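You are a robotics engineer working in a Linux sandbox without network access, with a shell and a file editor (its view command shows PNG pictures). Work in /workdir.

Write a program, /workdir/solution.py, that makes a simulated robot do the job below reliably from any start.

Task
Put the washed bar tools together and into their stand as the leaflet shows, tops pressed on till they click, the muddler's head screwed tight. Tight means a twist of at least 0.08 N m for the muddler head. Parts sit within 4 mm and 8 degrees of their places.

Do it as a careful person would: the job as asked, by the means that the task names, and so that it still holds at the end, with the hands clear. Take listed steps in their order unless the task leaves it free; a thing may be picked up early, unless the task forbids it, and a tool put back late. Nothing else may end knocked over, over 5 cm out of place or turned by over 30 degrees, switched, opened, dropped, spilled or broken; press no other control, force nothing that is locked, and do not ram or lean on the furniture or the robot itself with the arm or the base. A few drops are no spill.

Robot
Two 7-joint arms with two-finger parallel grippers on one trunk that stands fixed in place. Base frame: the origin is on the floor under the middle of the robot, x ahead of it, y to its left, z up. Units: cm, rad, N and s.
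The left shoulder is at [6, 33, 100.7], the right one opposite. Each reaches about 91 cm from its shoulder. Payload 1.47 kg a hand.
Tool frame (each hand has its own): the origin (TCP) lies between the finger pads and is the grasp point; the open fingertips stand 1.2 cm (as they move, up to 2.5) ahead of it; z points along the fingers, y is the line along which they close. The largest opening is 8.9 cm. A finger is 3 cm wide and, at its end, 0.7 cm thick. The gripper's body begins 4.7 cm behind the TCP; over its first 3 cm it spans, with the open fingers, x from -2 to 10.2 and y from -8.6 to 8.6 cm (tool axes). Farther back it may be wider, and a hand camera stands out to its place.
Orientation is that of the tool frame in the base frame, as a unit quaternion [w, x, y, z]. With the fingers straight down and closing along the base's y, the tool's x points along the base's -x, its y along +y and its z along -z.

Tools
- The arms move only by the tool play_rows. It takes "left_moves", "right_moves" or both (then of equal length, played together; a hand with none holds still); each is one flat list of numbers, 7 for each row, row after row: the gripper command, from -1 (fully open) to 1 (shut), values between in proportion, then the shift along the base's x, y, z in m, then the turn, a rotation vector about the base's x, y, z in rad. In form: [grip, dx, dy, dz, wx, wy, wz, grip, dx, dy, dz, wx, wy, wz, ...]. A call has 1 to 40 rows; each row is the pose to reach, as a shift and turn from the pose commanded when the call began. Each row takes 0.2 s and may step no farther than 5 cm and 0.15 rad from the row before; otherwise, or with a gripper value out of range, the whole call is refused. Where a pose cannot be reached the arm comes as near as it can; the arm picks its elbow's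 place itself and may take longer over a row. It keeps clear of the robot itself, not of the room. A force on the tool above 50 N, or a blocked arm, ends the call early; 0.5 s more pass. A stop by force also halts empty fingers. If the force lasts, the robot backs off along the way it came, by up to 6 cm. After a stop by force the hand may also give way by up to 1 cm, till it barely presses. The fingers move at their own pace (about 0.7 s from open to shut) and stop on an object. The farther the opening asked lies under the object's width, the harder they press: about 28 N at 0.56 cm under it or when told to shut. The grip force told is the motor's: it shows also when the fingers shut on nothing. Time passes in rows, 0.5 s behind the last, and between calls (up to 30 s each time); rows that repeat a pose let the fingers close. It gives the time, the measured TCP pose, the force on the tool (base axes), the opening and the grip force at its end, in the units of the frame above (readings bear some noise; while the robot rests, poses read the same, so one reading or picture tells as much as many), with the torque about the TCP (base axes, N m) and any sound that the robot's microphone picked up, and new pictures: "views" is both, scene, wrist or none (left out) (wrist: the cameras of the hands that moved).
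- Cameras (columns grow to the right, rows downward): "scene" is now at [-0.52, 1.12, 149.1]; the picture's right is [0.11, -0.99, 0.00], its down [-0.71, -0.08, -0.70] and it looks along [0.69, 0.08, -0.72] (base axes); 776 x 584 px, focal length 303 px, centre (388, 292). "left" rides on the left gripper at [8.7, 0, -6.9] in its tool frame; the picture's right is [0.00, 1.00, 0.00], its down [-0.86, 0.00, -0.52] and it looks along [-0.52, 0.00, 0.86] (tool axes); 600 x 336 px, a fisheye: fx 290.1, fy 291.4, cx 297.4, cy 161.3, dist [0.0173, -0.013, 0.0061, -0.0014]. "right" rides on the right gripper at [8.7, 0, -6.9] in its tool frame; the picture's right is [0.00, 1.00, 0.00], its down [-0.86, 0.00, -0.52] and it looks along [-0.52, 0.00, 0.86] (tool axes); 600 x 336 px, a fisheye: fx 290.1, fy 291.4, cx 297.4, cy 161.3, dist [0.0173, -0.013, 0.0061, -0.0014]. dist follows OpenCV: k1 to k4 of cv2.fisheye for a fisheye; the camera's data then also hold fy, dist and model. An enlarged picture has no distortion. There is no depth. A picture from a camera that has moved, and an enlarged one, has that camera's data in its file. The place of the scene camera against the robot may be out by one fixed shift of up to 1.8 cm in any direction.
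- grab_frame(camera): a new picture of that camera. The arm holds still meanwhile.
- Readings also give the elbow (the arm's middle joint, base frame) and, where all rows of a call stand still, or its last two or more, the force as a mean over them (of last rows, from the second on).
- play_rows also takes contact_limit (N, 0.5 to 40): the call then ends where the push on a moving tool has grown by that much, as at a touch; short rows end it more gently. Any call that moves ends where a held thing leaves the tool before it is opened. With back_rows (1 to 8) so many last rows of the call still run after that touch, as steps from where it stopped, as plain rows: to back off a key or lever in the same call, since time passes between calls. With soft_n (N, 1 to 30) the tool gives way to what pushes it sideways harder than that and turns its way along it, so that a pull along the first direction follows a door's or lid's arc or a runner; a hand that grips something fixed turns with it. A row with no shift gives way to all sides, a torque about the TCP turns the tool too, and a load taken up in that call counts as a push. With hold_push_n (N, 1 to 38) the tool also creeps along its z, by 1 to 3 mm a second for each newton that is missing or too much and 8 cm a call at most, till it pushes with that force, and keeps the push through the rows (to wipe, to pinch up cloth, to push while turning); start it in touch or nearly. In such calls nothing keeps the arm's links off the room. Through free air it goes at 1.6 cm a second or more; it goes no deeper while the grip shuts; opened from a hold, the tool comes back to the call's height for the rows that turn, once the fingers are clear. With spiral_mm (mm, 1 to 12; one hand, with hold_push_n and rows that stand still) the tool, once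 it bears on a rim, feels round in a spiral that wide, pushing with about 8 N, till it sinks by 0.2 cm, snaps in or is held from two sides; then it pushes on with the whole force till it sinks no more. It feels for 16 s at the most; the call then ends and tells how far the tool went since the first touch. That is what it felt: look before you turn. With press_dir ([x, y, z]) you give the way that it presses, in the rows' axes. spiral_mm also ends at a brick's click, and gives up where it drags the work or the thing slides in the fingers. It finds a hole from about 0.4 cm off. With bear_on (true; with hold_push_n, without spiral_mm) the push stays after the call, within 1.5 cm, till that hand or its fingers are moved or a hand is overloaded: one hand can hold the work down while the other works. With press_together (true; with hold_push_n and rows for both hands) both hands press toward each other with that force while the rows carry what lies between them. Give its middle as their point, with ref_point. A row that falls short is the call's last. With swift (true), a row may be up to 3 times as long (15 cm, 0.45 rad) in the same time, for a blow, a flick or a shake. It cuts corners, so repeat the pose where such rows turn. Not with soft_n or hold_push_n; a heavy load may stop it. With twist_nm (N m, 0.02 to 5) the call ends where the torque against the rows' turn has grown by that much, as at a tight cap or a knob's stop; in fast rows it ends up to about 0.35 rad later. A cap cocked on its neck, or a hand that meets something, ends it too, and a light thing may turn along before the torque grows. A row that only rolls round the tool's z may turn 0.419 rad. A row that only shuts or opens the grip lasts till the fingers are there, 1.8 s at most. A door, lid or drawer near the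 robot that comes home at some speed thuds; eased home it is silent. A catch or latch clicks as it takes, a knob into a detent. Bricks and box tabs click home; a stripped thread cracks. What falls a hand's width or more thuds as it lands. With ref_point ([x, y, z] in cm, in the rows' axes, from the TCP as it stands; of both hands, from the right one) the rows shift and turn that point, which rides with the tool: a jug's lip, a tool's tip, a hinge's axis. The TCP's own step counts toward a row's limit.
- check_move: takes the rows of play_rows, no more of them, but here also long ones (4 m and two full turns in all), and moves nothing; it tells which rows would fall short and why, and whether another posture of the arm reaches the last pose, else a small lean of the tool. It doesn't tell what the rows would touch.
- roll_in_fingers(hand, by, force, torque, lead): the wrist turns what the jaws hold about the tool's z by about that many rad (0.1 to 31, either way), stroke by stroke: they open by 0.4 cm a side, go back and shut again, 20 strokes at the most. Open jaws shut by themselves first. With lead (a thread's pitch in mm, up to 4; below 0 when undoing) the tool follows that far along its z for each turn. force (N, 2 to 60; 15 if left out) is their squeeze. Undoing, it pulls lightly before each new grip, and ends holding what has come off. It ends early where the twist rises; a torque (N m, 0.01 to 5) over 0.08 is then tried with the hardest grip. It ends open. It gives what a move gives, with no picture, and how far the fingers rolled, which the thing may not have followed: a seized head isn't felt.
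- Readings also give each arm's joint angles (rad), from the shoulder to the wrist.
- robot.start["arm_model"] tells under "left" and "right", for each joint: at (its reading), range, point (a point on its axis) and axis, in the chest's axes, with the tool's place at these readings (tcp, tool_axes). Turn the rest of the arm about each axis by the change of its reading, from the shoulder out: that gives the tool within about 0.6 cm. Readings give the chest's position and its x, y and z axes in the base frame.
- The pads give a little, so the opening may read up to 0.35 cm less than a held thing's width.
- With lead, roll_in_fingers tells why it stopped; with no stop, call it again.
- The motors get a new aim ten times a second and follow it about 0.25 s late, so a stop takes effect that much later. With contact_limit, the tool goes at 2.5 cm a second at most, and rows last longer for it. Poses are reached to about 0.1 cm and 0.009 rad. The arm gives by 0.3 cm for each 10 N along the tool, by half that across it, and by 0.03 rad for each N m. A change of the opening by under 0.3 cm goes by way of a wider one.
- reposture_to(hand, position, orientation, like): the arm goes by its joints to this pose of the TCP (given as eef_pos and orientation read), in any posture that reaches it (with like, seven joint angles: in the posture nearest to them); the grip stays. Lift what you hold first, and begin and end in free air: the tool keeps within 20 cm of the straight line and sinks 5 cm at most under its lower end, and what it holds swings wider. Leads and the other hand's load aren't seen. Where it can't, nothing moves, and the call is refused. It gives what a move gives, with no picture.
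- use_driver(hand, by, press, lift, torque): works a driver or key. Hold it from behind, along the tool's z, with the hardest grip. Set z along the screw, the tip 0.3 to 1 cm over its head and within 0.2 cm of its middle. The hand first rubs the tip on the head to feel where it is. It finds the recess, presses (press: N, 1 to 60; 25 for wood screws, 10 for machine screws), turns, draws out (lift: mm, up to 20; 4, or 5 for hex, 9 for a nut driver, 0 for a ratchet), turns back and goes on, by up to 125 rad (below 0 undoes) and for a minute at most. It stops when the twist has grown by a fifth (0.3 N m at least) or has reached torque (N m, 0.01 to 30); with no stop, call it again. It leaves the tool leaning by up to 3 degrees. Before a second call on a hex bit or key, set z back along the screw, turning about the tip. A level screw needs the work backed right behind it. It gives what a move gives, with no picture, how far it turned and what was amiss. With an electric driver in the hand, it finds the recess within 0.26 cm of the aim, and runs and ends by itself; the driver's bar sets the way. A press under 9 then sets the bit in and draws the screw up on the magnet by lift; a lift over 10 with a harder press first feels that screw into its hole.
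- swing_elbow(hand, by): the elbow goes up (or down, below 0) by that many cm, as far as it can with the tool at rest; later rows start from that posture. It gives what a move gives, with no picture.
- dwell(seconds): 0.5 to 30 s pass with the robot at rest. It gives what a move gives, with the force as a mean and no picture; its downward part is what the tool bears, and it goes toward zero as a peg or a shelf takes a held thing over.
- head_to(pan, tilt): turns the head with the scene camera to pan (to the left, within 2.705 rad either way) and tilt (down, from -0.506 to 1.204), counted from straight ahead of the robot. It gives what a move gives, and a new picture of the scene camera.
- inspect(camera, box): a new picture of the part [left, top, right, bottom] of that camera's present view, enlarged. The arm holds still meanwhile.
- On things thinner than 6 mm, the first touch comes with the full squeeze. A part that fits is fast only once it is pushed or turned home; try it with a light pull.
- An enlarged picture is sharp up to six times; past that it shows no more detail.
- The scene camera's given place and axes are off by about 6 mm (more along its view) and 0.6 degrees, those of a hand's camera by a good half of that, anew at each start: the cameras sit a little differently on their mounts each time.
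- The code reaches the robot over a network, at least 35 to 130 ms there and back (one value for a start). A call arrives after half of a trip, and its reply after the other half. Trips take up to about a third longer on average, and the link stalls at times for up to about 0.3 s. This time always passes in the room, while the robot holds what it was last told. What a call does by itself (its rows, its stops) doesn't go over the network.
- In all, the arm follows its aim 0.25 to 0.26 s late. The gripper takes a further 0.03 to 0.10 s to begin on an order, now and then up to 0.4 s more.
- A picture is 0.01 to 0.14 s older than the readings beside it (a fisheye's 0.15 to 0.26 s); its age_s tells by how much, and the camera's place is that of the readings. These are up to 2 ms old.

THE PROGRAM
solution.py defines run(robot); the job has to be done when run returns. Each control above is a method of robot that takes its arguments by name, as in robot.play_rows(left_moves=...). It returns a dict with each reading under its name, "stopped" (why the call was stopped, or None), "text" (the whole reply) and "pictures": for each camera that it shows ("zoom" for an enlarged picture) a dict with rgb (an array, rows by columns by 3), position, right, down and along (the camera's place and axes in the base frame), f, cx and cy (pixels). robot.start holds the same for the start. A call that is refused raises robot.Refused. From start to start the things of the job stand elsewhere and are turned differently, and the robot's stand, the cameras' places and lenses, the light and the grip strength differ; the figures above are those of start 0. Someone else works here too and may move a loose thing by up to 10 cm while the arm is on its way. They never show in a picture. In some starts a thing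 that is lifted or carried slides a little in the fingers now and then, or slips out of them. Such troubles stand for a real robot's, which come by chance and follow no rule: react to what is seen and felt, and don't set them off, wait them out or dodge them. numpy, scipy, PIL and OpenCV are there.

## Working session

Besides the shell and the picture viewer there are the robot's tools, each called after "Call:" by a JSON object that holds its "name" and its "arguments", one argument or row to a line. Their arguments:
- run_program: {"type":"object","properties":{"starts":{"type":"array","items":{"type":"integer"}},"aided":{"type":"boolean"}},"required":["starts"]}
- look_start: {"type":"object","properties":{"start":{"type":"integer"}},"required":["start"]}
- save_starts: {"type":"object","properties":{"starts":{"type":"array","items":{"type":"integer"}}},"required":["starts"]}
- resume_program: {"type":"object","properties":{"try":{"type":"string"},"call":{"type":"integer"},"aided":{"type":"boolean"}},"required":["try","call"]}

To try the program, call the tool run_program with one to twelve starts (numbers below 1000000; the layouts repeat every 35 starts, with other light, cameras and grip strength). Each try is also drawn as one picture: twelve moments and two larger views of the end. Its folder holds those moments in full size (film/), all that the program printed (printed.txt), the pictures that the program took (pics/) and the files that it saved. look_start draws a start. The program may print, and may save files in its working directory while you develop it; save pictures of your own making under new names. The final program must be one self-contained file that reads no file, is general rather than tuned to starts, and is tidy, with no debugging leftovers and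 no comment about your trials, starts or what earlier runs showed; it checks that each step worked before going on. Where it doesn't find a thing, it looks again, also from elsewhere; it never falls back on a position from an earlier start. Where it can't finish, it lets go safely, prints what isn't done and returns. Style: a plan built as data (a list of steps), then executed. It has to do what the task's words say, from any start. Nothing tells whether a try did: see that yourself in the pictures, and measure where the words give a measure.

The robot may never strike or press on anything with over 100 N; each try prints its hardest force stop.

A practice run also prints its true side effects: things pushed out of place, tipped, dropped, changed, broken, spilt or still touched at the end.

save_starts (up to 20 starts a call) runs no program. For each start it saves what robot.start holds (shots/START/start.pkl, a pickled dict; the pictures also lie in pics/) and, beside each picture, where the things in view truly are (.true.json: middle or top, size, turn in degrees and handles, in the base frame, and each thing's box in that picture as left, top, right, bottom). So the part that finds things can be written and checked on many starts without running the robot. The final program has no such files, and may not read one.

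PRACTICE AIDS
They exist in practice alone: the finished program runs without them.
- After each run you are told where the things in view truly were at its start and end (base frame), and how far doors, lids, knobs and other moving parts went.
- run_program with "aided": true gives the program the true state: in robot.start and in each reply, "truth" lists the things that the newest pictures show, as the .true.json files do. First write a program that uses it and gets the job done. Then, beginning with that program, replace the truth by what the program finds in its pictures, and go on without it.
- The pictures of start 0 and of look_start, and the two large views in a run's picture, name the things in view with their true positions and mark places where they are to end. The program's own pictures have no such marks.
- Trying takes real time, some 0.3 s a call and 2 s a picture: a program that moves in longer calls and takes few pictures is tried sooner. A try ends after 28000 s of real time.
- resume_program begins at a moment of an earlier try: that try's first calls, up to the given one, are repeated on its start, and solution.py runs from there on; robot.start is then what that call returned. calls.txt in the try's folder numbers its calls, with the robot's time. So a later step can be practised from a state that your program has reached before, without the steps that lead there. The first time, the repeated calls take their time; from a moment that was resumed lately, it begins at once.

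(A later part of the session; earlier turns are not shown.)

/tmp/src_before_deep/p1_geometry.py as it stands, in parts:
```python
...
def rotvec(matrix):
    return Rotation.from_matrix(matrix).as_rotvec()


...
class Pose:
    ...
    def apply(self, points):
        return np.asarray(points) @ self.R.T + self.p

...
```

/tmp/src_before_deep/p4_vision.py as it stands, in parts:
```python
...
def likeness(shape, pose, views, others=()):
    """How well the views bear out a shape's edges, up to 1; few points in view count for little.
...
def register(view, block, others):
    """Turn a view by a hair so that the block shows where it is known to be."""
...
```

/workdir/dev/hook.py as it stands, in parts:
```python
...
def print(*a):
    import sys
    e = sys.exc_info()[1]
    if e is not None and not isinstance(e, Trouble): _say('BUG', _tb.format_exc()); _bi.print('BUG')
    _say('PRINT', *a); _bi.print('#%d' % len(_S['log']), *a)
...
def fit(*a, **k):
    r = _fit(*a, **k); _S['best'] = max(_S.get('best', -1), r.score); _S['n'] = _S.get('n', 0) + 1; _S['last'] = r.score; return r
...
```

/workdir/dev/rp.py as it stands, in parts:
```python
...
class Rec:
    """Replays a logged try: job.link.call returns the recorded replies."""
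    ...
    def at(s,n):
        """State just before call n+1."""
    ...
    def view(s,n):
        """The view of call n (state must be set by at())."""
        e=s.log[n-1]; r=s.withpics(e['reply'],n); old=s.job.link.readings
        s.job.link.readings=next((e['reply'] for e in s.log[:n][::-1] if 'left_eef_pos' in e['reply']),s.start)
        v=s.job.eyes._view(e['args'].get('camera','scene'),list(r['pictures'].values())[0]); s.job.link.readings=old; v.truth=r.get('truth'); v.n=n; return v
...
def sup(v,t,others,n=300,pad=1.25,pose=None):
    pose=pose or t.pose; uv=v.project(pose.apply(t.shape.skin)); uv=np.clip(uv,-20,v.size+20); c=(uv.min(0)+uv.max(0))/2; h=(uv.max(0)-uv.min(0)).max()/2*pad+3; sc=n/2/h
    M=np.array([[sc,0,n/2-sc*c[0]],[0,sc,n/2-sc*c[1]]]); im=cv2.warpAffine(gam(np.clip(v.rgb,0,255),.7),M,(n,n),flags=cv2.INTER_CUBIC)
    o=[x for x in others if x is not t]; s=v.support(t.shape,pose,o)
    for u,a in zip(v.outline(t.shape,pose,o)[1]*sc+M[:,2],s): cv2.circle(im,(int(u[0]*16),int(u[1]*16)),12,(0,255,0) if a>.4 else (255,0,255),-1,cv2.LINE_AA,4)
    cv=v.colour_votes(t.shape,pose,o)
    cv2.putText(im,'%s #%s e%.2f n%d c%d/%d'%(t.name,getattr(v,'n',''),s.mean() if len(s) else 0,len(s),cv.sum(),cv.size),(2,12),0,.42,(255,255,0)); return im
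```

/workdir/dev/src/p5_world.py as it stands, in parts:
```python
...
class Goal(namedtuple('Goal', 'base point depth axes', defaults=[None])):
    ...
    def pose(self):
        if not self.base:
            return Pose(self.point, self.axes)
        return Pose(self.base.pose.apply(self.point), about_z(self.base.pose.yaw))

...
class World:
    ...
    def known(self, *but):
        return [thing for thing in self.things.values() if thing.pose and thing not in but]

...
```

```bash
cd /workdir/runs; grep -v "^      \|play_rows" 025_start33/trace.txt | cut -c1-190 | sed 's/stand \[.*//' | head -100
```

```text
#51 t59 identify [] (48s)
#51 t59 survey 
#51 t59 ===== put reamer
#51 t59 transfer reamer right p30 h4 r1.6 o5.0 z85.4 e0.0 -> right p30 h-3 r1.6 o5.0 z86.2 e0.0 (1s)
#59 t98 confirm reamer [70.56 -28.95 80.00] tilt 0.0 yaw 0 score 0.51 TRUE d[-0.04  0.05  0.  ] yaw 194.0 {'tilt': 0} 
#64 t106 close_on reamer gap 3.28 of 3.24 F[-0.4 -0.6 -0.6] (2s)
#70 t128 in hand reamer [60.91 -4.79 86.75] tilt 4.0 yaw -7 moved [-0.18  0.49  0.35] score 0.48 n47 TRUE d[0.13 0.21 0.34] yaw 187.0 {'tilt': 0}
#75 t132 in hand reamer [61.19 -5.29 86.37] tilt 0.2 yaw -7 moved [-0.02  0.03 -0.06] score 0.53 n20 TRUE d[0.08 0.29 0.27] yaw 187.0 {'tilt': 4}
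#82 t139 lower reamer False short 3.20 off [-0.    0.08] (1s)
#87 t143 in hand reamer [61.56 -5.77 86.60] tilt 3.6 yaw -7 moved [ 0.28 -0.43  0.23] score 0.51 n20 TRUE d[0.16 0.17 0.19] yaw 187.0 {'tilt': 4}
#92 t146 in hand reamer [61.59 -5.35 86.47] tilt 4.7 yaw -7 moved [0.4  0.08 0.14] score 0.50 n20 TRUE d[-0.02  0.04  0.35] yaw 187.0 {'tilt': 1}
#97 t150 in hand reamer [60.63 -5.03 86.48] tilt 7.0 yaw -7 moved [-0.67  0.36 -0.04] score 0.54 n20 TRUE d[0.07 0.27 0.23] yaw 187.0 {'tilt': 4}
#102 t153 in hand reamer [60.91 -5.24 86.75] tilt 2.3 yaw -7 moved [-0.3   0.09  0.46] score 0.47 n47 TRUE d[0.04 0.25 0.74] yaw 187.0 {'tilt': 4}
#109 t161 lower reamer False short 3.20 off [0.12 0.13] (1s)
#114 t165 in hand reamer [61.60 -5.94 86.51] tilt 5.4 yaw -7 moved [ 0.44 -0.58  0.19] score 0.46 n47 TRUE d[0.07 0.15 0.19] yaw 187.0 {'tilt': 6}
#119 t170 in hand reamer [60.63 -4.73 86.95] tilt 6.2 yaw -7 moved [-0.55  0.59  0.61] score 0.43 n47 TRUE d[0.02 0.29 0.72] yaw 187.0 {'tilt': 1}
#124 t174 in hand reamer [61.28 -5.37 86.40] tilt 0.2 yaw -7 moved [ 0.06 -0.04 -0.07] score 0.41 n47 TRUE d[-0.04  0.24  0.7 ] yaw 187.0 {'tilt': 6}
#131 t181 lower reamer False short 3.20 off [0.3  0.12] (1s)
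#136 t186 in hand reamer [61.66 -5.55 86.73] tilt 3.8 yaw -7 moved [ 0.42 -0.18  0.36] score 0.44 n47 TRUE d[0.11 0.27 0.31] yaw 187.0 {'tilt': 6}
#142 t191 in hand reamer [61.55 -5.27 86.40] tilt 3.4 yaw -7 moved [ 0.29 -0.01  0.02] score 0.45 n47 TRUE d[0.07 0.19 0.39] yaw 187.0 {'tilt': 2}
#149 t198 lower reamer False short 3.20 off [-0.11  0.05] (1s)
#154 t202 in hand reamer [60.10 -5.28 87.02] tilt 9.1 yaw -7 moved [-1.04 -0.08  0.63] score 0.41 n47 TRUE d[-0.01  0.17  0.54] yaw 188.0 {'tilt': 4}
#160 t207 in hand reamer [61.98 -5.15 86.21] tilt 7.3 yaw -7 moved [ 0.82  0.11 -0.16] score 0.42 n47 TRUE d[-0.11  0.25  0.36] yaw 187.0 {'tilt': 6}
#165 t212 in hand reamer [61.57 -5.29 86.13] tilt 1.1 yaw -7 moved [ 0.33 -0.08 -0.3 ] score 0.46 n47 TRUE d[0.27 0.27 0.03] yaw 188.0 {'tilt': 3}
#170 t216 in hand reamer [59.98 -5.39 87.01] tilt 8.6 yaw -7 moved [-1.21 -0.02  0.57] score 0.43 n47 TRUE d[0.02 0.22 0.54] yaw 188.0 {'tilt': 3}
#175 t220 in hand reamer [62.07 -5.61 86.52] tilt 7.7 yaw -7 moved [ 0.81 -0.3   0.14] score 0.41 n47 TRUE d[-0.03  0.17  0.67] yaw 187.0 {'tilt': 7}
#176 t223 PRINT the reamer does not line up with its place
#181 t243 in hand reamer [69.76 -28.79 82.54] tilt 7.1 yaw 8 moved [-0.78  0.16  0.08] score 0.53 n20 TRUE d[-0.06  0.17  0.69] yaw 203.0 {'tilt': 1}
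#188 t248 in hand reamer [70.96 -29.04 82.33] tilt 2.3 yaw -4 moved [ 0.31 -0.1  -0.08] score 0.40 n47 TRUE d[0.02 0.21 0.52] yaw 190.0 {'tilt': 6}
#194 t255 in hand reamer [70.50 -28.59 82.48] tilt 2.7 yaw -4 moved [-0.09  0.36  0.06] score 0.40 n47 TRUE d[0.01 0.23 0.67] yaw 190.0 {'tilt': 4}
#199 t259 in hand reamer [70.94 -29.24 82.31] tilt 3.2 yaw -4 moved [ 0.29 -0.28 -0.11] score 0.41 n47 TRUE d[0.09 0.31 0.5 ] yaw 190.0 {'tilt': 6}
#204 t263 in hand reamer [70.82 -28.88 82.27] tilt 1.9 yaw -4 moved [ 0.25  0.09 -0.15] score 0.43 n47 TRUE d[0.12 0.26 0.36] yaw 190.0 {'tilt': 3}
#210 t270 lower reamer True short 0.33 off [-0.07 -0.03] (1s)
#215 t273 PRINT the reamer is not where it was
#219 t278 identify [('reamer', '[70.38 -29.52 80.00] tilt 0.0 yaw 0', np.False_)] (1s)
#219 t278 ===== put reamer
#219 t278 transfer reamer right p30 h3 r1.6 o5.0 z85.4 e0.0 -> right p30 h-3 r1.6 o5.0 z86.2 e0.0 (0s)
#227 t290 confirm reamer [70.38 -29.52 80.00] tilt 0.0 yaw 0 score 0.49 TRUE d[-0.12 -0.02  0.  ] yaw 190.0 {'tilt': 0} 
#232 t297 close_on reamer gap 3.32 of 3.24 F[0.  0.4 0.3] (1s)
#238 t319 in hand reamer [60.78 -4.89 86.84] tilt 4.3 yaw -7 moved [-0.3   0.42  0.41] score 0.53 n20 TRUE d[0.1  0.19 0.42] yaw 184.0 {'tilt': 1}
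#243 t322 in hand reamer [61.18 -5.32 86.34] tilt 0.1 yaw -6 moved [ 0.02 -0.01 -0.01] score 0.57 n20 TRUE d[-0.01  0.28  0.34] yaw 184.0 {'tilt': 4}
#246 t326 lower reamer False short 3.20 off [-0.01 -0.02] (1s)
#251 t330 in hand reamer [61.49 -5.49 86.69] tilt 3.0 yaw -6 moved [ 0.35 -0.24  0.28] score 0.50 n20 TRUE d[0.12 0.19 0.28] yaw 184.0 {'tilt': 4}
#257 t340 lower reamer True short 0.28 off [0.07 0.06] (4s)
#263 t345 confirm reamer [61.23 -5.30 80.80] tilt 0.4 yaw -6 score 0.39 TRUE d[-0.05  0.14 -0.  ] yaw 184.0 {'tilt': 0} 
#267 t352 ===== put bottle
#267 t352 transfer bottle left p40 h-11 r1.6 o5.6 z83.8 e0.0 -> left p40 h-25 r1.6 o5.6 z84.6 e0.0 (0s)
#274 t364 confirm bottle [72.70 37.98 80.00] tilt 0.0 yaw 0 score 0.78 TRUE d[-0.1   0.08  0.  ] yaw 269.0 {'tilt': 0} 
#279 t371 close_on bottle gap 3.73 of 3.80 F[-0.1 -0.4 -0.7] (1s)
#285 t391 in hand bottle [61.18 6.88 86.55] tilt 0.4 yaw -15 moved [0.06 0.08 0.14] score 0.63 n20 TRUE d[-0.05  0.06  0.15] yaw 254.0 {'tilt': 0}
#289 t400 lower bottle True short 0.12 off [ 0.03 -0.05] (5s)
#293 t404 confirm bottle [61.15 6.89 80.80] tilt 0.5 yaw -15 score 0.84 TRUE d[-0.05  0.15 -0.  ] yaw 254.0 {'tilt': 0} 
#297 t409 ===== press_on pourer
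#297 t409 transfer pourer right p20 h25 r1.4 o3.8 z84.1 e0.0 -> right p20 h36 r1.6 o3.8 z90.7 e0.0 (0s)
#304 t422 confirm pourer [46.18 -13.94 82.50] tilt 0.3 yaw 0 score 0.75  
#309 t427 close_on pourer gap 2.09 of 2.04 F[ 0.6 -0.1  0. ] (1s)
#315 t444 in hand pourer [61.16 6.91 92.86] tilt 0.5 yaw 10 moved [-0.05  0.11  0.  ] score 0.82 n2 
#319 t451 lower pourer True short -0.03 off [0.03 0.04] (3s)
#324 t455 confirm pourer [61.16 6.79 89.10] tilt 0.5 yaw 10 score 0.79  
#328 t460 ===== put large thimble
#328 t460 transfer large thimble left p30 h-101 r1.0 o5.2 z82.3 e0.0 -> left p30 h-5 r1.2 o5.2 z84.6 e1.5 (0s)
#335 t474 confirm large thimble [64.65 21.91 80.00] tilt 0.0 yaw 0 score 0.80 TRUE d[-0.05  0.11  0.  ] yaw 207.0 {'tilt': 0} 
#340 t481 close_on large thimble gap 3.37 of 3.40 F[-0.3 -0.2  0.1] (1s)
#346 t492 in hand large thimble [55.86 15.11 86.40] tilt 0.3 yaw -264 moved [ 0.    0.05 -0.  ] score 0.78 n2 TRUE d[-0.03  0.12  0.  ] yaw -57.0 {'tilt': 0}
#353 t501 lower large thimble True short 1.55 off [ 0.01 -0.02] (3s)
#357 t504 confirm large thimble [55.89 15.05 80.80] tilt 0.1 yaw -264 score 0.92 TRUE d[-0.11  0.06  0.  ] yaw -53.0 {'tilt': 0} 
#361 t509 ===== put small thimble
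#361 t509 transfer small thimble right p30 h83 r1.6 o4.4 z82.2 e0.0 -> right p30 h56 r0.8 o4.4 z84.5 e1.5 (1s)
#368 t521 confirm small thimble [53.02 -26.29 80.00] tilt 0.0 yaw 0 score 0.93 TRUE d[-0.18  0.01  0.  ] yaw 118.0 {'tilt': 0} 
#373 t527 close_on small thimble gap 2.61 of 2.60 F[-1.  -0.5  2.2] (1s)
#379 t553 in hand small thimble [55.24 9.90 86.15] tilt 0.5 yaw -27 moved [-0.1   0.02 -0.32] score 0.83 n20 TRUE d[-0.09  0.   -0.35] yaw 91.0 {'tilt': 1}
#386 t562 lower small thimble True short 1.55 off [-0.02 -0.05] (3s)
#390 t565 confirm small thimble [55.43 9.82 80.80] tilt 0.1 yaw -27 score 0.98 TRUE d[-0.07  0.12  0.  ] yaw 97.0 {'tilt': 0} 
#394 t571 ===== put pick 1
#394 t571 transfer pick 1 right p59 h7 r1.5 o2.1 z84.1 e0.0 -> right p58 h38 r1.5 o2.1 z84.3 e0.0 (0s)
#401 t581 confirm pick 1 [51.40 -13.89 80.60] tilt 1.7 yaw -0 score 0.81 TRUE d[0.   0.12 0.  ] yaw 0.0 {'tilt': 2} 
#408 t589 close_on pick 1 gap 0.35 of 0.34 F[-0.7 -1.4  0.3] (1s)
#414 t603 in hand pick 1 [54.81 5.02 86.41] tilt 0.1 yaw 31 moved [-0.09  0.1   0.  ] score 0.82 n2 TRUE d[-0.08  0.11  0.01] yaw 30.0 {'tilt': 0}
#419 t612 lower pick 1 True short 0.03 off [ 0.07 -0.01] (5s)
#423 t615 confirm pick 1 [54.99 4.94 80.80] tilt 3.8 yaw 31 score 0.96 TRUE d[-0.06  0.18 -0.01] yaw 30.0 {'tilt': 4} 
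#427 t626 ===== put pick 2
#427 t626 transfer pick 2 right p59 h13 r1.5 o2.1 z84.1 e0.0 -> right p58 h50 r1.2 o1.5 z84.3 e0.0 (0s)
#434 t636 confirm pick 2 [51.29 -20.90 80.60] tilt 1.2 yaw 0 score 0.84 TRUE d[-0.04  0.11 -0.  ] yaw 0.0 {'tilt': 2} 
#439 t642 close_on pick 2 gap 0.35 of 0.34 F[-0.4 -0.1  1.2] (1s)
#445 t658 in hand pick 2 [54.86 1.43 86.41] tilt 0.6 yaw 38 moved [-0.05  0.21  0.  ] score 0.82 n2 TRUE d[-0.08  0.1   0.01] yaw 37.0 {'tilt': 1}
#449 t666 lower pick 2 True short -0.00 off [0.02 0.11] (6s)
#453 t669 confirm pick 2 [54.97 1.41 80.81] tilt 4.8 yaw 38 score 0.83 TRUE d[-0.04  0.09 -0.01] yaw 37.0 {'tilt': 4} 
#457 t678 ===== put pick 3
#457 t678 transfer pick 3 right p60 h20 r1.5 o2.1 z84.1 e0.0 -> right p58 h77 r1.3 o2.1 z84.3 e0.0 (0s)
#464 t690 confirm pick 3 [56.84 -13.91 80.60] tilt 2.1 yaw -0 score 0.80 TRUE d[-0.    0.11 -0.  ] yaw 0.0 {'tilt': 2} 
#470 t698 close_on pick 3 gap 0.35 of 0.34 F[0.  0.7 0.4] (2s)
#476 t709 in hand pick 3 [54.78 -2.36 86.43] tilt 0.7 yaw 58 moved [-0.19 -0.02  0.  ] score 0.82 n2 TRUE d[-0.18 -0.02  0.03] yaw 54.0 {'tilt': 1}
#479 t717 lower pick 3 True short 0.02 off [ 0.03 -0.01] (5s)
#483 t720 confirm pick 3 [54.99 -2.38 80.80] tilt 0.2 yaw 58 score 0.75 TRUE d[-0.13  0.02 -0.  ] yaw 54.0 {'tilt': 0} 
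#487 t729 ===== put pick 4
#487 t729 transfer pick 4 right p59 h9 r1.5 o2.1 z84.0 e0.0 -> right p58 h44 r1.5 o1.5 z84.3 e0.0 (0s)
#494 t739 confirm pick 4 [56.82 -20.83 80.60] tilt 2.0 yaw 0 score 0.88 TRUE d[0.02 0.16 0.  ] yaw 0.0 {'tilt': 1} 
#499 t745 close_on pick 4 gap 0.34 of 0.34 F[ 0.  -1.2  3. ] (1s)
#505 t758 in hand pick 4 [54.78 -5.92 86.35] tilt 0.3 yaw 51 moved [-0.2   0.04  0.  ] score 0.83 n2 TRUE d[-0.11  0.1  -0.05] yaw 51.0 {'tilt': 0}
#512 t768 lower pick 4 True short 0.01 off [-0.05 -0.01] (5s)
```

```bash
cd /workdir/runs; for s in 60 29 50; do echo == $s; grep "in hand\|lower\|PRINT\|confirm\|hunt\|rescue" 025_start$s/trace.txt | grep -v "reamer" | sed 's/ yaw [-0-9.]*//g; s/\[[0-9. -]*\] tilt/tilt/; s/stand \[.*//' | cut -c1-150; done
```

```text
== 60
#105 t177 confirm bottle tilt 0.0 score 0.72 TRUE d[ 0.1  -0.03  0.  ] {'tilt': 0} 
#116 t203 in hand bottle tilt 0.6 moved [ 0.08 -0.01  0.1 ] score 0.73 n20 TRUE d[ 0.09 -0.06  0.09] {'tilt': 0}
#122 t213 lower bottle True short 0.13 off [0.07 0.05] (6s)
#126 t216 confirm bottle tilt 0.2 score 0.83 TRUE d[-0.01 -0.04 -0.  ] {'tilt': 0} 
#137 t233 confirm pourer tilt 0.6 score 0.66  
#148 t256 in hand pourer tilt 0.5 moved [0.06 0.03 0.  ] score 0.76 n2 
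#152 t262 lower pourer True short 0.02 off [ 0. -0.] (3s)
#157 t267 confirm pourer tilt 0.7 score 0.83  
#165 t279 PRINT no longer in place: red syrup
#177 t295 confirm large thimble tilt 0.0 score 0.70 TRUE d[ 0.13 -0.1   0.  ] {'tilt': 0} 
#188 t318 in hand large thimble tilt 0.2 moved [-0.12 -0.1   0.05] score 0.79 n20 TRUE d[ 0.08 -0.07  0.01] {'tilt': 0}
#195 t329 lower large thimble True short 0.08 off [0.01 0.02] (5s)
#199 t332 confirm large thimble tilt 0.1 score 0.81 TRUE d[ 0.07 -0.01  0.  ] {'tilt': 0} 
#210 t350 confirm small thimble tilt 0.0 score 0.80 TRUE d[ 0.03 -0.05  0.  ] {'tilt': 0} 
#221 t366 in hand small thimble tilt 0.3 moved [ 0.01 -0.06  0.  ] score 0.82 n2 TRUE d[-0.04 -0.12 -0.04] {'tilt': 0}
#228 t374 lower small thimble True short 1.60 off [ 0.02 -0.05] (3s)
#232 t377 confirm small thimble tilt 0.2 score 0.88 TRUE d[-0.02 -0.12 -0.  ] {'tilt': 0} 
#243 t394 confirm pick 1 tilt 1.6 score 0.90 TRUE d[0.05 0.02 0.  ] {'tilt': 2} 
#254 t415 in hand pick 1 tilt 0.7 moved [-0.07  0.04  0.  ] score 0.80 n2 TRUE d[-0.    0.02 -0.02] {'tilt': 1}
#261 t425 lower pick 1 True short 0.01 off [0.03 0.11] (5s)
#265 t428 confirm pick 1 tilt 3.7 score 0.95 TRUE d[-0.05 -0.01 -0.01] {'tilt': 4} 
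#276 t445 confirm pick 2 tilt 1.5 score 0.91 TRUE d[0.04 0.   0.  ] {'tilt': 2} 
#289 t469 in hand pick 2 tilt 0.5 moved [-0.06 -0.03  0.  ] score 0.81 n2 TRUE d[-0.06  0.02  0.03] {'tilt': 0}
#292 t477 lower pick 2 True short -0.00 off [-0.08 -0.03] (6s)
#296 t480 confirm pick 2 tilt 4.1 score 0.73 TRUE d[-0.07 -0.03 -0.01] {'tilt': 4} 
#307 t501 confirm pick 3 tilt 2.0 score 0.92 TRUE d[ 0.07 -0.    0.  ] {'tilt': 2} 
#318 t519 in hand pick 3 tilt 0.6 moved [-0.1  -0.04  0.  ] score 0.82 n2 TRUE d[ 0.06 -0.01  0.03] {'tilt': 1}
#325 t530 lower pick 3 True short -0.00 off [-0.04  0.01] (6s)
#329 t533 confirm pick 3 tilt 2.9 score 0.87 TRUE d[ 0.02  0.09 -0.  ] {'tilt': 3} 
#340 t552 confirm pick 4 tilt 1.9 score 0.92 TRUE d[ 0.09 -0.02  0.  ] {'tilt': 1} 
#351 t571 in hand pick 4 tilt 1.1 moved [-0.01 -0.11  0.  ] score 0.83 n2 TRUE d[ 0.01 -0.    0.01] {'tilt': 1}
#354 t579 lower pick 4 True short 0.03 off [0.06 0.01] (5s)
#358 t582 confirm pick 4 tilt 1.5 score 0.82 TRUE d[-0.04  0.04 -0.  ] {'tilt': 2} 
#372 t605 PRINT all done
== 29
#91 t163 confirm bottle tilt 0.0 score 0.74 TRUE d[0.08 0.1  0.  ] {'tilt': 0} 
#102 t188 in hand bottle tilt 0.6 moved [0.02 0.02 0.01] score 0.68 n20 TRUE d[0.11 0.07 0.04] {'tilt': 0}
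#105 t197 lower bottle True short 0.02 off [ 0.04 -0.08] (6s)
#109 t200 confirm bottle tilt 0.2 score 0.82 TRUE d[ 0.08  0.1  -0.  ] {'tilt': 0} 
#120 t214 confirm pourer tilt 0.1 score 0.80  
#131 t241 in hand pourer tilt 1.1 moved [0.07 0.08 0.  ] score 0.75 n2 
#138 t250 lower pourer True short 0.01 off [-0.02  0.  ] (3s)
#143 t254 confirm pourer tilt 0.4 score 0.76  
#154 t272 confirm large thimble tilt 0.0 score 0.86 TRUE d[0.08 0.08 0.  ] {'tilt': 0} 
#165 t289 in hand large thimble tilt 1.8 moved [-0.04  0.13 -0.19] score 0.84 n20 TRUE d[ 0.03  0.11 -0.06] {'tilt': 2}
#172 t298 lower large thimble True short 1.48 off [0.02 0.09] (3s)
#176 t301 confirm large thimble tilt 0.2 score 0.87 TRUE d[ 0.    0.08 -0.  ] {'tilt': 0} 
#188 t319 confirm small thimble tilt 0.0 score 0.59 TRUE d[0.03 0.04 0.  ] {'tilt': 0} 
#199 t340 in hand small thimble tilt 0.3 moved [ 0.03 -0.01  0.  ] score 0.86 n2 TRUE d[-0.03 -0.    0.  ] {'tilt': 0}
#203 t346 lower small thimble True short 1.46 off [-0.01  0.1 ] (3s)
#207 t349 confirm small thimble tilt 0.1 score 0.86 TRUE d[ 0.02 -0.02  0.  ] {'tilt': 0} 
#218 t366 confirm pick 1 tilt 1.8 score 0.91 TRUE d[0.01 0.08 0.  ] {'tilt': 2} 
#231 t389 in hand pick 1 tilt 0.9 moved [-0.12  0.02  0.  ] score 0.76 n2 TRUE d[-0.11  0.01 -0.01] {'tilt': 1}
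#235 t398 lower pick 1 True short 0.00 off [0.01 0.13] (5s)
#239 t401 confirm pick 1 tilt 4.3 score 0.95 TRUE d[-0.08  0.06 -0.01] {'tilt': 4} 
#250 t418 confirm pick 2 tilt 1.4 score 0.80 TRUE d[-0.06  0.07 -0.  ] {'tilt': 2} 
#262 t441 in hand pick 2 tilt 0.8 moved [0.01 0.09 0.  ] score 0.80 n2 TRUE d[ 0.03 -0.05 -0.04] {'tilt': 1}
#268 t451 lower pick 2 True short -0.00 off [0.04 0.09] (5s)
#272 t454 confirm pick 2 tilt 2.3 score 0.73 TRUE d[ 0.03 -0.   -0.  ] {'tilt': 2} 
#283 t477 confirm pick 3 tilt 2.0 score 0.92 TRUE d[0.06 0.01 0.  ] {'tilt': 2} 
#294 t496 in hand pick 3 tilt 0.4 moved [-0.1   0.02  0.14] score 0.78 n2 TRUE d[-0.03  0.01  0.18] {'tilt': 0}
#298 t504 lower pick 3 True short 0.17 off [ 0.02 -0.08] (5s)
#302 t507 confirm pick 3 tilt 4.1 score 0.82 TRUE d[-0.01 -0.01 -0.01] {'tilt': 4} 
#313 t526 confirm pick 4 tilt 1.6 score 0.93 TRUE d[-0.02  0.01 -0.  ] {'tilt': 2} 
#324 t546 in hand pick 4 tilt 0.2 moved [-0.07  0.01  0.  ] score 0.75 n2 TRUE d[-0.07 -0.04 -0.04] {'tilt': 0}
#331 t556 lower pick 4 True short 0.01 off [-0.06  0.08] (5s)
#335 t559 confirm pick 4 tilt 4.2 score 0.85 TRUE d[-0.02  0.06 -0.01] {'tilt': 4} 
#349 t580 PRINT all done
== 50
#101 t163 confirm bottle tilt 0.0 score 0.76 TRUE d[0.08 0.08 0.  ] {'tilt': 0} 
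#118 t197 in hand bottle tilt 8.4 moved [-0.8   0.1  -3.07] score 0.44 n47 TRUE d[-0.08  0.08 -3.13] {'tilt': 0}
#124 t203 in hand bottle tilt 0.2 moved [0. 0. 0.] score 0.30 n47 TRUE d[ 0.35 -0.23 -3.04] {'tilt': 9}
#127 t213 lower bottle True short -0.17 off [ 0.1  -0.08] (6s)
#132 t217 PRINT the bottle is not where it was
#158 t269 hunt bottle tilt 90.0 TRUE d[-0.1   0.02 -0.1 ] {'tilt': 91} (41s)
#158 t269 rescue bottle tilt 90.0 left p25 h-14 r1.5 o5.6 z84.5 e0.0 -> left p65 h11 r1.5 o5.6 z83.0 e0.0 m1.5 w3.80 [43.21 7.83 80.00] tilt 0.0 (11s)
#166 t298 confirm bottle tilt 90.0 score 0.69 TRUE d[-0.24 -0.02 -0.1 ] {'tilt': 91} 
#178 t322 in hand bottle tilt 1.3 moved [-0.19  0.02 -0.15] score 0.78 n20 TRUE d[0.01 0.05 0.11] {'tilt': 1}
#183 t327 lower bottle True short 0.12 off [-0.01  0.04] (1s)
#187 t330 confirm bottle tilt 0.0 score 0.81 TRUE d[-0.06  0.07  0.  ] {'tilt': 0} 
#198 t351 confirm bottle tilt 0.0 score 0.75 TRUE d[0.02 0.01 0.  ] {'tilt': 0} 
#214 t374 in hand bottle tilt 0.8 moved [ 0.01  0.09 -0.26] score 0.54 n20 TRUE d[ 0.05 -0.03  0.08] {'tilt': 1}
#224 t385 lower bottle False short 3.20 off [ 0.05 -0.02] (1s)
#229 t389 in hand bottle tilt 0.9 moved [ 0.04 -0.03  0.11] score 0.72 n20 TRUE d[0.06 0.04 0.07] {'tilt': 0}
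#234 t393 in hand bottle tilt 0.6 moved [-0.05 -0.07 -0.01] score 0.64 n20 TRUE d[ 0.13 -0.07  0.15] {'tilt': 1}
#245 t406 lower bottle False short 3.20 off [ 0.09 -0.01] (1s)
#250 t410 in hand bottle tilt 0.2 moved [0. 0. 0.] score 0.26 n47 TRUE d[0.07 0.04 0.04] {'tilt': 0}
#259 t418 in hand bottle tilt 0.5 moved [0. 0. 0.] score 0.25 n47 TRUE d[ 0.11 -0.07 -0.01] {'tilt': 1}
#271 t429 in hand bottle tilt 0.5 moved [0.02 0.   0.1 ] score 0.51 n20 TRUE d[ 0.02 -0.07  0.1 ] {'tilt': 0}
#283 t440 in hand bottle tilt 0.9 moved [-0.19  0.03 -0.02] score 0.57 n20 TRUE d[0.1  0.05 0.12] {'tilt': 0}
#295 t450 in hand bottle tilt 0.3 moved [0. 0. 0.] score 0.30 n47 TRUE d[-0.06  0.08  0.13] {'tilt': 0}
#300 t457 PRINT the bottle does not line up with its place
#305 t467 in hand bottle tilt 0.4 moved [ 0.2  -0.04  0.  ] score 0.76 n2 TRUE d[ 0.04 -0.05  0.04] {'tilt': 0}
#309 t471 lower bottle True short 0.09 off [-0.02 -0.08] (1s)
#313 t474 confirm bottle tilt 0.0 score 0.79 TRUE d[ 0.03 -0.04  0.  ] {'tilt': 0} 
#324 t491 confirm bottle tilt 0.0 score 0.77 TRUE d[ 0.05 -0.06  0.  ] {'tilt': 0} 
#337 t511 in hand bottle tilt 6.9 moved [ 0.53 -0.5  -2.7 ] score 0.39 n47 TRUE d[ 0.27  0.29 -2.77] {'tilt': 0}
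#343 t517 in hand bottle tilt 0.1 moved [0. 0. 0.] score 0.29 n47 TRUE d[-0.2   0.01 -2.68] {'tilt': 7}
#348 t528 lower bottle True short 0.18 off [ 0.02 -0.16] (5s)
#352 t531 confirm bottle tilt 0.8 score 0.69 TRUE d[ 0.11 -0.08 -0.  ] {'tilt': 0} 
#363 t544 confirm pourer tilt 0.3 score 0.87  
#370 t557 PRINT the pourer left the fingers
#409 t626 hunt pourer tilt 0.1  (54s)
#416 t637 confirm pourer tilt 0.4 score 0.87  
#427 t664 in hand pourer tilt 1.3 moved [0.04 0.06 0.  ] score 0.84 n2 
#432 t670 lower pourer True short 0.03 off [-0.01  0.01] (3s)
#437 t674 confirm pourer tilt 0.5 score 0.79  
#448 t692 confirm large thimble tilt 0.0 score 0.93 TRUE d[0.01 0.   0.  ] {'tilt': 0} 
#459 t714 in hand large thimble tilt 0.4 moved [0.01 0.03 0.  ] score 0.79 n2 TRUE d[ 0.08 -0.01  0.02] {'tilt': 0}
#463 t721 lower large thimble True short 1.48 off [ 0.06 -0.02] (3s)
#468 t724 confirm large thimble tilt 1.1 score 0.43 TRUE d[-0.17 -0.1  -0.  ] {'tilt': 0} 
#479 t742 confirm small thimble tilt 0.0 score 0.82 TRUE d[ 0.01 -0.02  0.  ] {'tilt': 0} 
#491 t760 in hand small thimble tilt 0.3 moved [-0.04 -0.06  0.01] score 0.85 n2 TRUE d[ 0.   -0.14 -0.02] {'tilt': 0}
#498 t768 lower small thimble True short 1.45 off [ 0.01 -0.04] (3s)
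#503 t772 confirm small thimble tilt 0.9 score 0.66 TRUE d[-0.03  0.03 -0.  ] {'tilt': 0} 
#514 t788 confirm pick 1 tilt 1.8 score 0.93 TRUE d[0.03 0.08 0.  ] {'tilt': 2} 
#526 t809 in hand pick 1 tilt 0.4 moved [-0.05  0.03  0.  ] score 0.77 n2 TRUE d[-0.03  0.04 -0.03] {'tilt': 0}
#532 t819 lower pick 1 True short 0.00 off [ 0.12 -0.01] (5s)
#536 t822 confirm pick 1 tilt 4.6 score 0.98 TRUE d[-0.02  0.11 -0.01] {'tilt': 4} 
#547 t845 confirm pick 2 tilt 1.5 score 0.75 TRUE d[ 0.01  0.05 -0.  ] {'tilt': 2} 
#561 t881 in hand pick 2 tilt 1.5 moved [0.13 0.15 0.01] score 0.86 n2 TRUE d[-0.04  0.06  0.05] {'tilt': 1}
#567 t891 lower pick 2 True short 0.02 off [-0.02  0.08] (7s)
#571 t895 confirm pick 2 tilt 5.5 score 0.82 TRUE d[-0.01  0.06 -0.02] {'tilt': 5} 
#582 t911 confirm pick 3 tilt 2.0 score 0.94 TRUE d[0.05 0.02 0.  ] {'tilt': 2} 
#593 t928 in hand pick 3 tilt 0.5 moved [-0.06 -0.07  0.  ] score 0.80 n2 TRUE d[-0.07 -0.02  0.11] {'tilt': 1}
#597 t937 lower pick 3 True short 0.22 off [0.06 0.06] (6s)
#601 t940 confirm pick 3 tilt 3.6 score 0.97 TRUE d[-0.08  0.03 -0.01] {'tilt': 4} 
#612 t959 confirm pick 4 tilt 2.1 score 0.79 TRUE d[ 0.02  0.12 -0.  ] {'tilt': 2} 
#625 t980 in hand pick 4 tilt 0.8 moved [-0.07 -0.08  0.01] score 0.81 n2 TRUE d[-0.06  0.04 -0.01] {'tilt': 1}
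#629 t988 lower pick 4 True short 0.00 off [ 0.13 -0.08] (7s)
#633 t991 confirm pick 4 tilt 3.8 score 0.76 TRUE d[ 0.02  0.12 -0.01] {'tilt': 4} 
#647 t1009 PRINT all done
```

```bash
cd /workdir/dev; cat > ih.py <<'EOF'
# ih.py RUN N... : overlays of the in-hand fits logged at calls N (views N-1, N)
from rp import *
ims=[]
for a in sys.argv[1:]:
    if '_' in a: r=Rec(a); continue
    n=int(a); j=r.at(n); h=[h for h in j.hands if h.load][0]
    ims+=[sup(r.view(k),h.load,j.world.known(),n=400,pad=1.4) for k in (n-1,n)]
cv2.imwrite('/tmp/a.png',np.vstack([np.hstack((ims+[ims[0]*0]*3)[i:i+4]) for i in range(0,len(ims),4)])[...,::-1])
EOF
python3 ih.py 025_start50 118 250 337 025_start33 70 285 414; grep "transfer bottle" ../runs/025_start50/trace.txt; grep "in hand reamer" ../runs/025_start{60,29,50}/trace.txt | cut -c1-170
```

```text
#94 t153 transfer bottle left p40 h-10 r1.6 o5.6 z83.8 e0.0 -> left p40 h-28 r1.6 o5.6 z84.6 e0.0 (0s)
#158 t269 transfer bottle NONE (0s)
#158 t269 transfer bottle NONE (0s)
#191 t339 transfer bottle left p40 h-34 r1.6 o5.6 z83.8 e0.0 -> left p40 h-28 r1.6 o5.6 z84.6 e0.0 (0s)
#317 t480 transfer bottle left p40 h-34 r1.6 o5.6 z83.8 e0.0 -> left p40 h-28 r1.6 o5.6 z84.6 e0.0 (0s)
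../runs/025_start60/trace.txt:#70 t134 in hand reamer [71.67 -5.35 86.23] tilt 2.8 yaw 3 moved [ 0.44  0.08 -0.17] score 0.66 n20 TRUE d[ 0.16  0.03 -0.17] yaw 161.0 {'ti
../runs/025_start60/trace.txt:#75 t137 in hand reamer [70.77 -5.43 86.64] tilt 3.3 yaw 3 moved [-0.5  -0.03  0.22] score 0.65 n20 TRUE d[0.04 0.05 0.03] yaw 161.0 {'tilt'
../runs/025_start60/trace.txt:#80 t141 in hand reamer [71.63 -5.39 86.24] tilt 3.1 yaw 3 moved [ 0.43  0.03 -0.18] score 0.62 n20 TRUE d[ 0.19  0.09 -0.17] yaw 161.0 {'ti
../runs/025_start60/trace.txt:#85 t144 in hand reamer [70.91 -5.45 86.94] tilt 3.2 yaw 3 moved [-0.32 -0.01  0.43] score 0.60 n20 TRUE d[0.16 0.07 0.23] yaw 161.0 {'tilt'
../runs/025_start29/trace.txt:#70 t134 in hand reamer [71.21 -0.35 86.38] tilt 0.7 yaw 19 moved [-0.01  0.1   0.  ] score 0.72 n20 TRUE d[ 0.05 -0.02 -0.02] yaw 107.0 {'t
../runs/025_start50/trace.txt:#70 t126 in hand reamer [56.67 -5.42 86.17] tilt 3.1 yaw -52 moved [ 0.54 -0.09 -0.22] score 0.58 n20 TRUE d[ 0.15 -0.01 -0.24] yaw 165.0 {'
../runs/025_start50/trace.txt:#75 t129 in hand reamer [55.62 -5.18 86.47] tilt 3.1 yaw -52 moved [-0.52  0.16  0.03] score 0.57 n20 TRUE d[-0.06  0.11 -0.24] yaw 165.0 {'
../runs/025_start50/trace.txt:#80 t133 in hand reamer [56.26 -5.42 86.41] tilt 0.4 yaw -52 moved [-0.01  0.01  0.  ] score 0.56 n20 TRUE d[-0.06  0.11 -0.19] yaw 165.0 {'
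```

View /tmp/a.png

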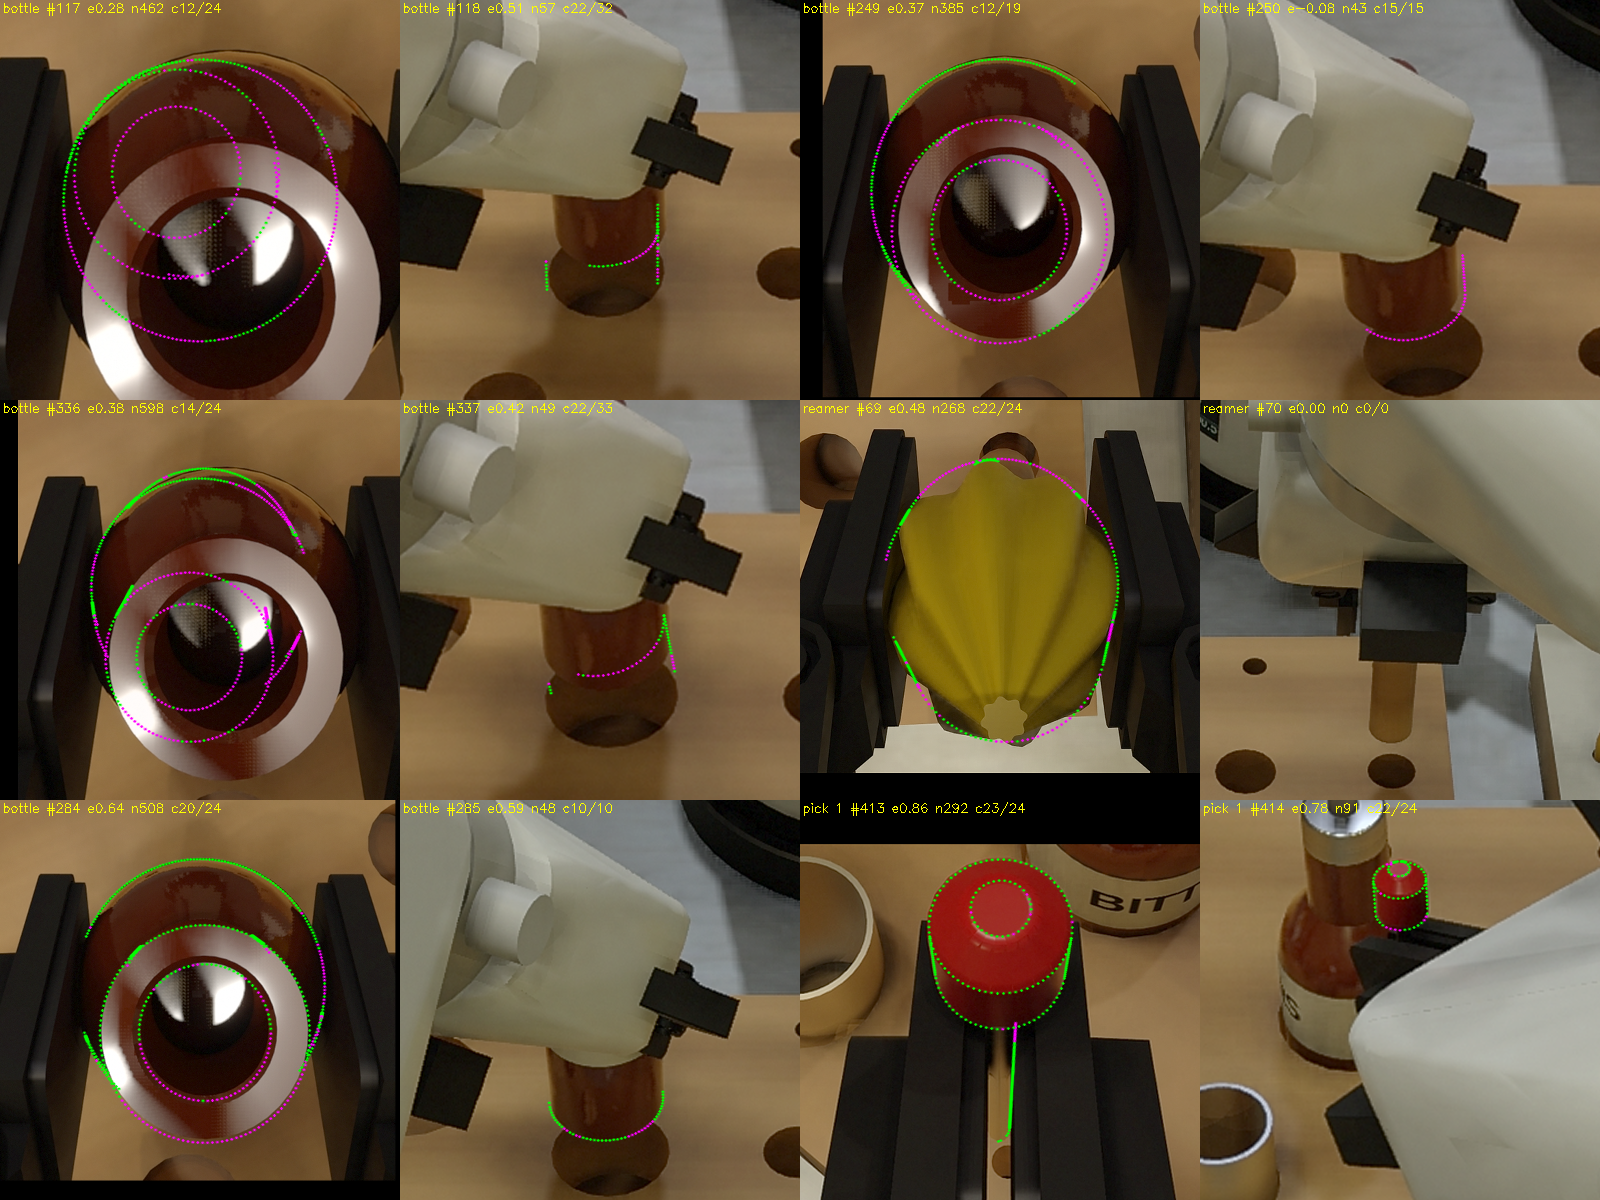

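```bash
cd /workdir/dev; cat > ib.py <<'EOF'
from rp import *
ims=[]
for run,ns in (('025_start50',(118,250,337)),('025_start33',(285,)),('025_start60',(116,)),('025_start29',(102,))):
  r=Rec(run)
  for n in ns:
    j=r.at(n-1); h=[h for h in j.hands if h.load][0]; t=h.load; w=j.world; V=[r.view(k) for k in (n-1,n)]
    register(V[1],w.stand,w.known(w.stand)); p=h.pose@h.hold
    T=[x for x in V[1].truth if 'bottle' in x['name']][0]
    f=fit(t.shape,p,V[:1],(.3,.3,.3,.01,.01,0),(.3,.15,.08,.05,.03),w.known(t))
    print(run,n,'prior',[round(likeness(t.shape,p,[v],w.known(t)),2) for v in V],'d',p.apply(t.shape.centre)-T['centre'],'reg',rotvec(V[1].correction.R)*80,'wrist fit',round(f.score,2),f.pose.p-p.p, w.stand.pose.p)
    ims+=[sup(V[0],t,w.known(),n=400,pad=1.2,pose=p),sup(V[0],t,w.known(),n=400,pad=1.2,pose=f.pose)]
cv2.imwrite('/tmp/a.png',np.vstack([np.hstack((ims+[ims[0]*0]*3)[i:i+4]) for i in range(0,len(ims),4)])[...,::-1])
EOF
python3 ib.py
```

```text
025_start50 118 prior [np.float64(0.16), np.float64(0.52)] d [ 0.018  0.143 -0.008] reg [ 0.071 -0.158  0.   ] wrist fit 0.21 [0.04  0.107 0.217] [56.31   6.996 84.   ]
025_start50 250 prior [np.float64(0.07), np.float64(0.37)] d [ 0.04   0.191 -0.15 ] reg [-0.021  0.004  0.   ] wrist fit 0.19 [ 0.034 -0.251  0.211] [56.198  6.821 84.   ]
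025_start50 337 prior [np.float64(0.18), np.float64(0.11)] d [ 0.261  0.466 -0.035] reg [-0.08   0.108  0.   ] wrist fit 0.24 [-0.029  0.009  0.165] [56.113  6.671 84.   ]
025_start33 285 prior [np.float64(0.34), np.float64(0.18)] d [-0.091  0.001  0.011] reg [-0.003 -0.031  0.   ] wrist fit 0.77 [0.015 0.02  0.026] [61.121  6.888 84.   ]
025_start60 116 prior [np.float64(0.36), np.float64(0.62)] d [ 0.057 -0.018 -0.01 ] reg [-0.006  0.013  0.   ] wrist fit 0.73 [ 0.076 -0.021  0.104] [71.218  6.737 84.   ]
025_start29 102 prior [np.float64(0.24), np.float64(0.25)] d [ 0.087 -0.009  0.031] reg [-0.004 -0.073  0.   ] wrist fit 0.77 [0.024 0.04  0.043] [71.237 11.873 84.   ]
```

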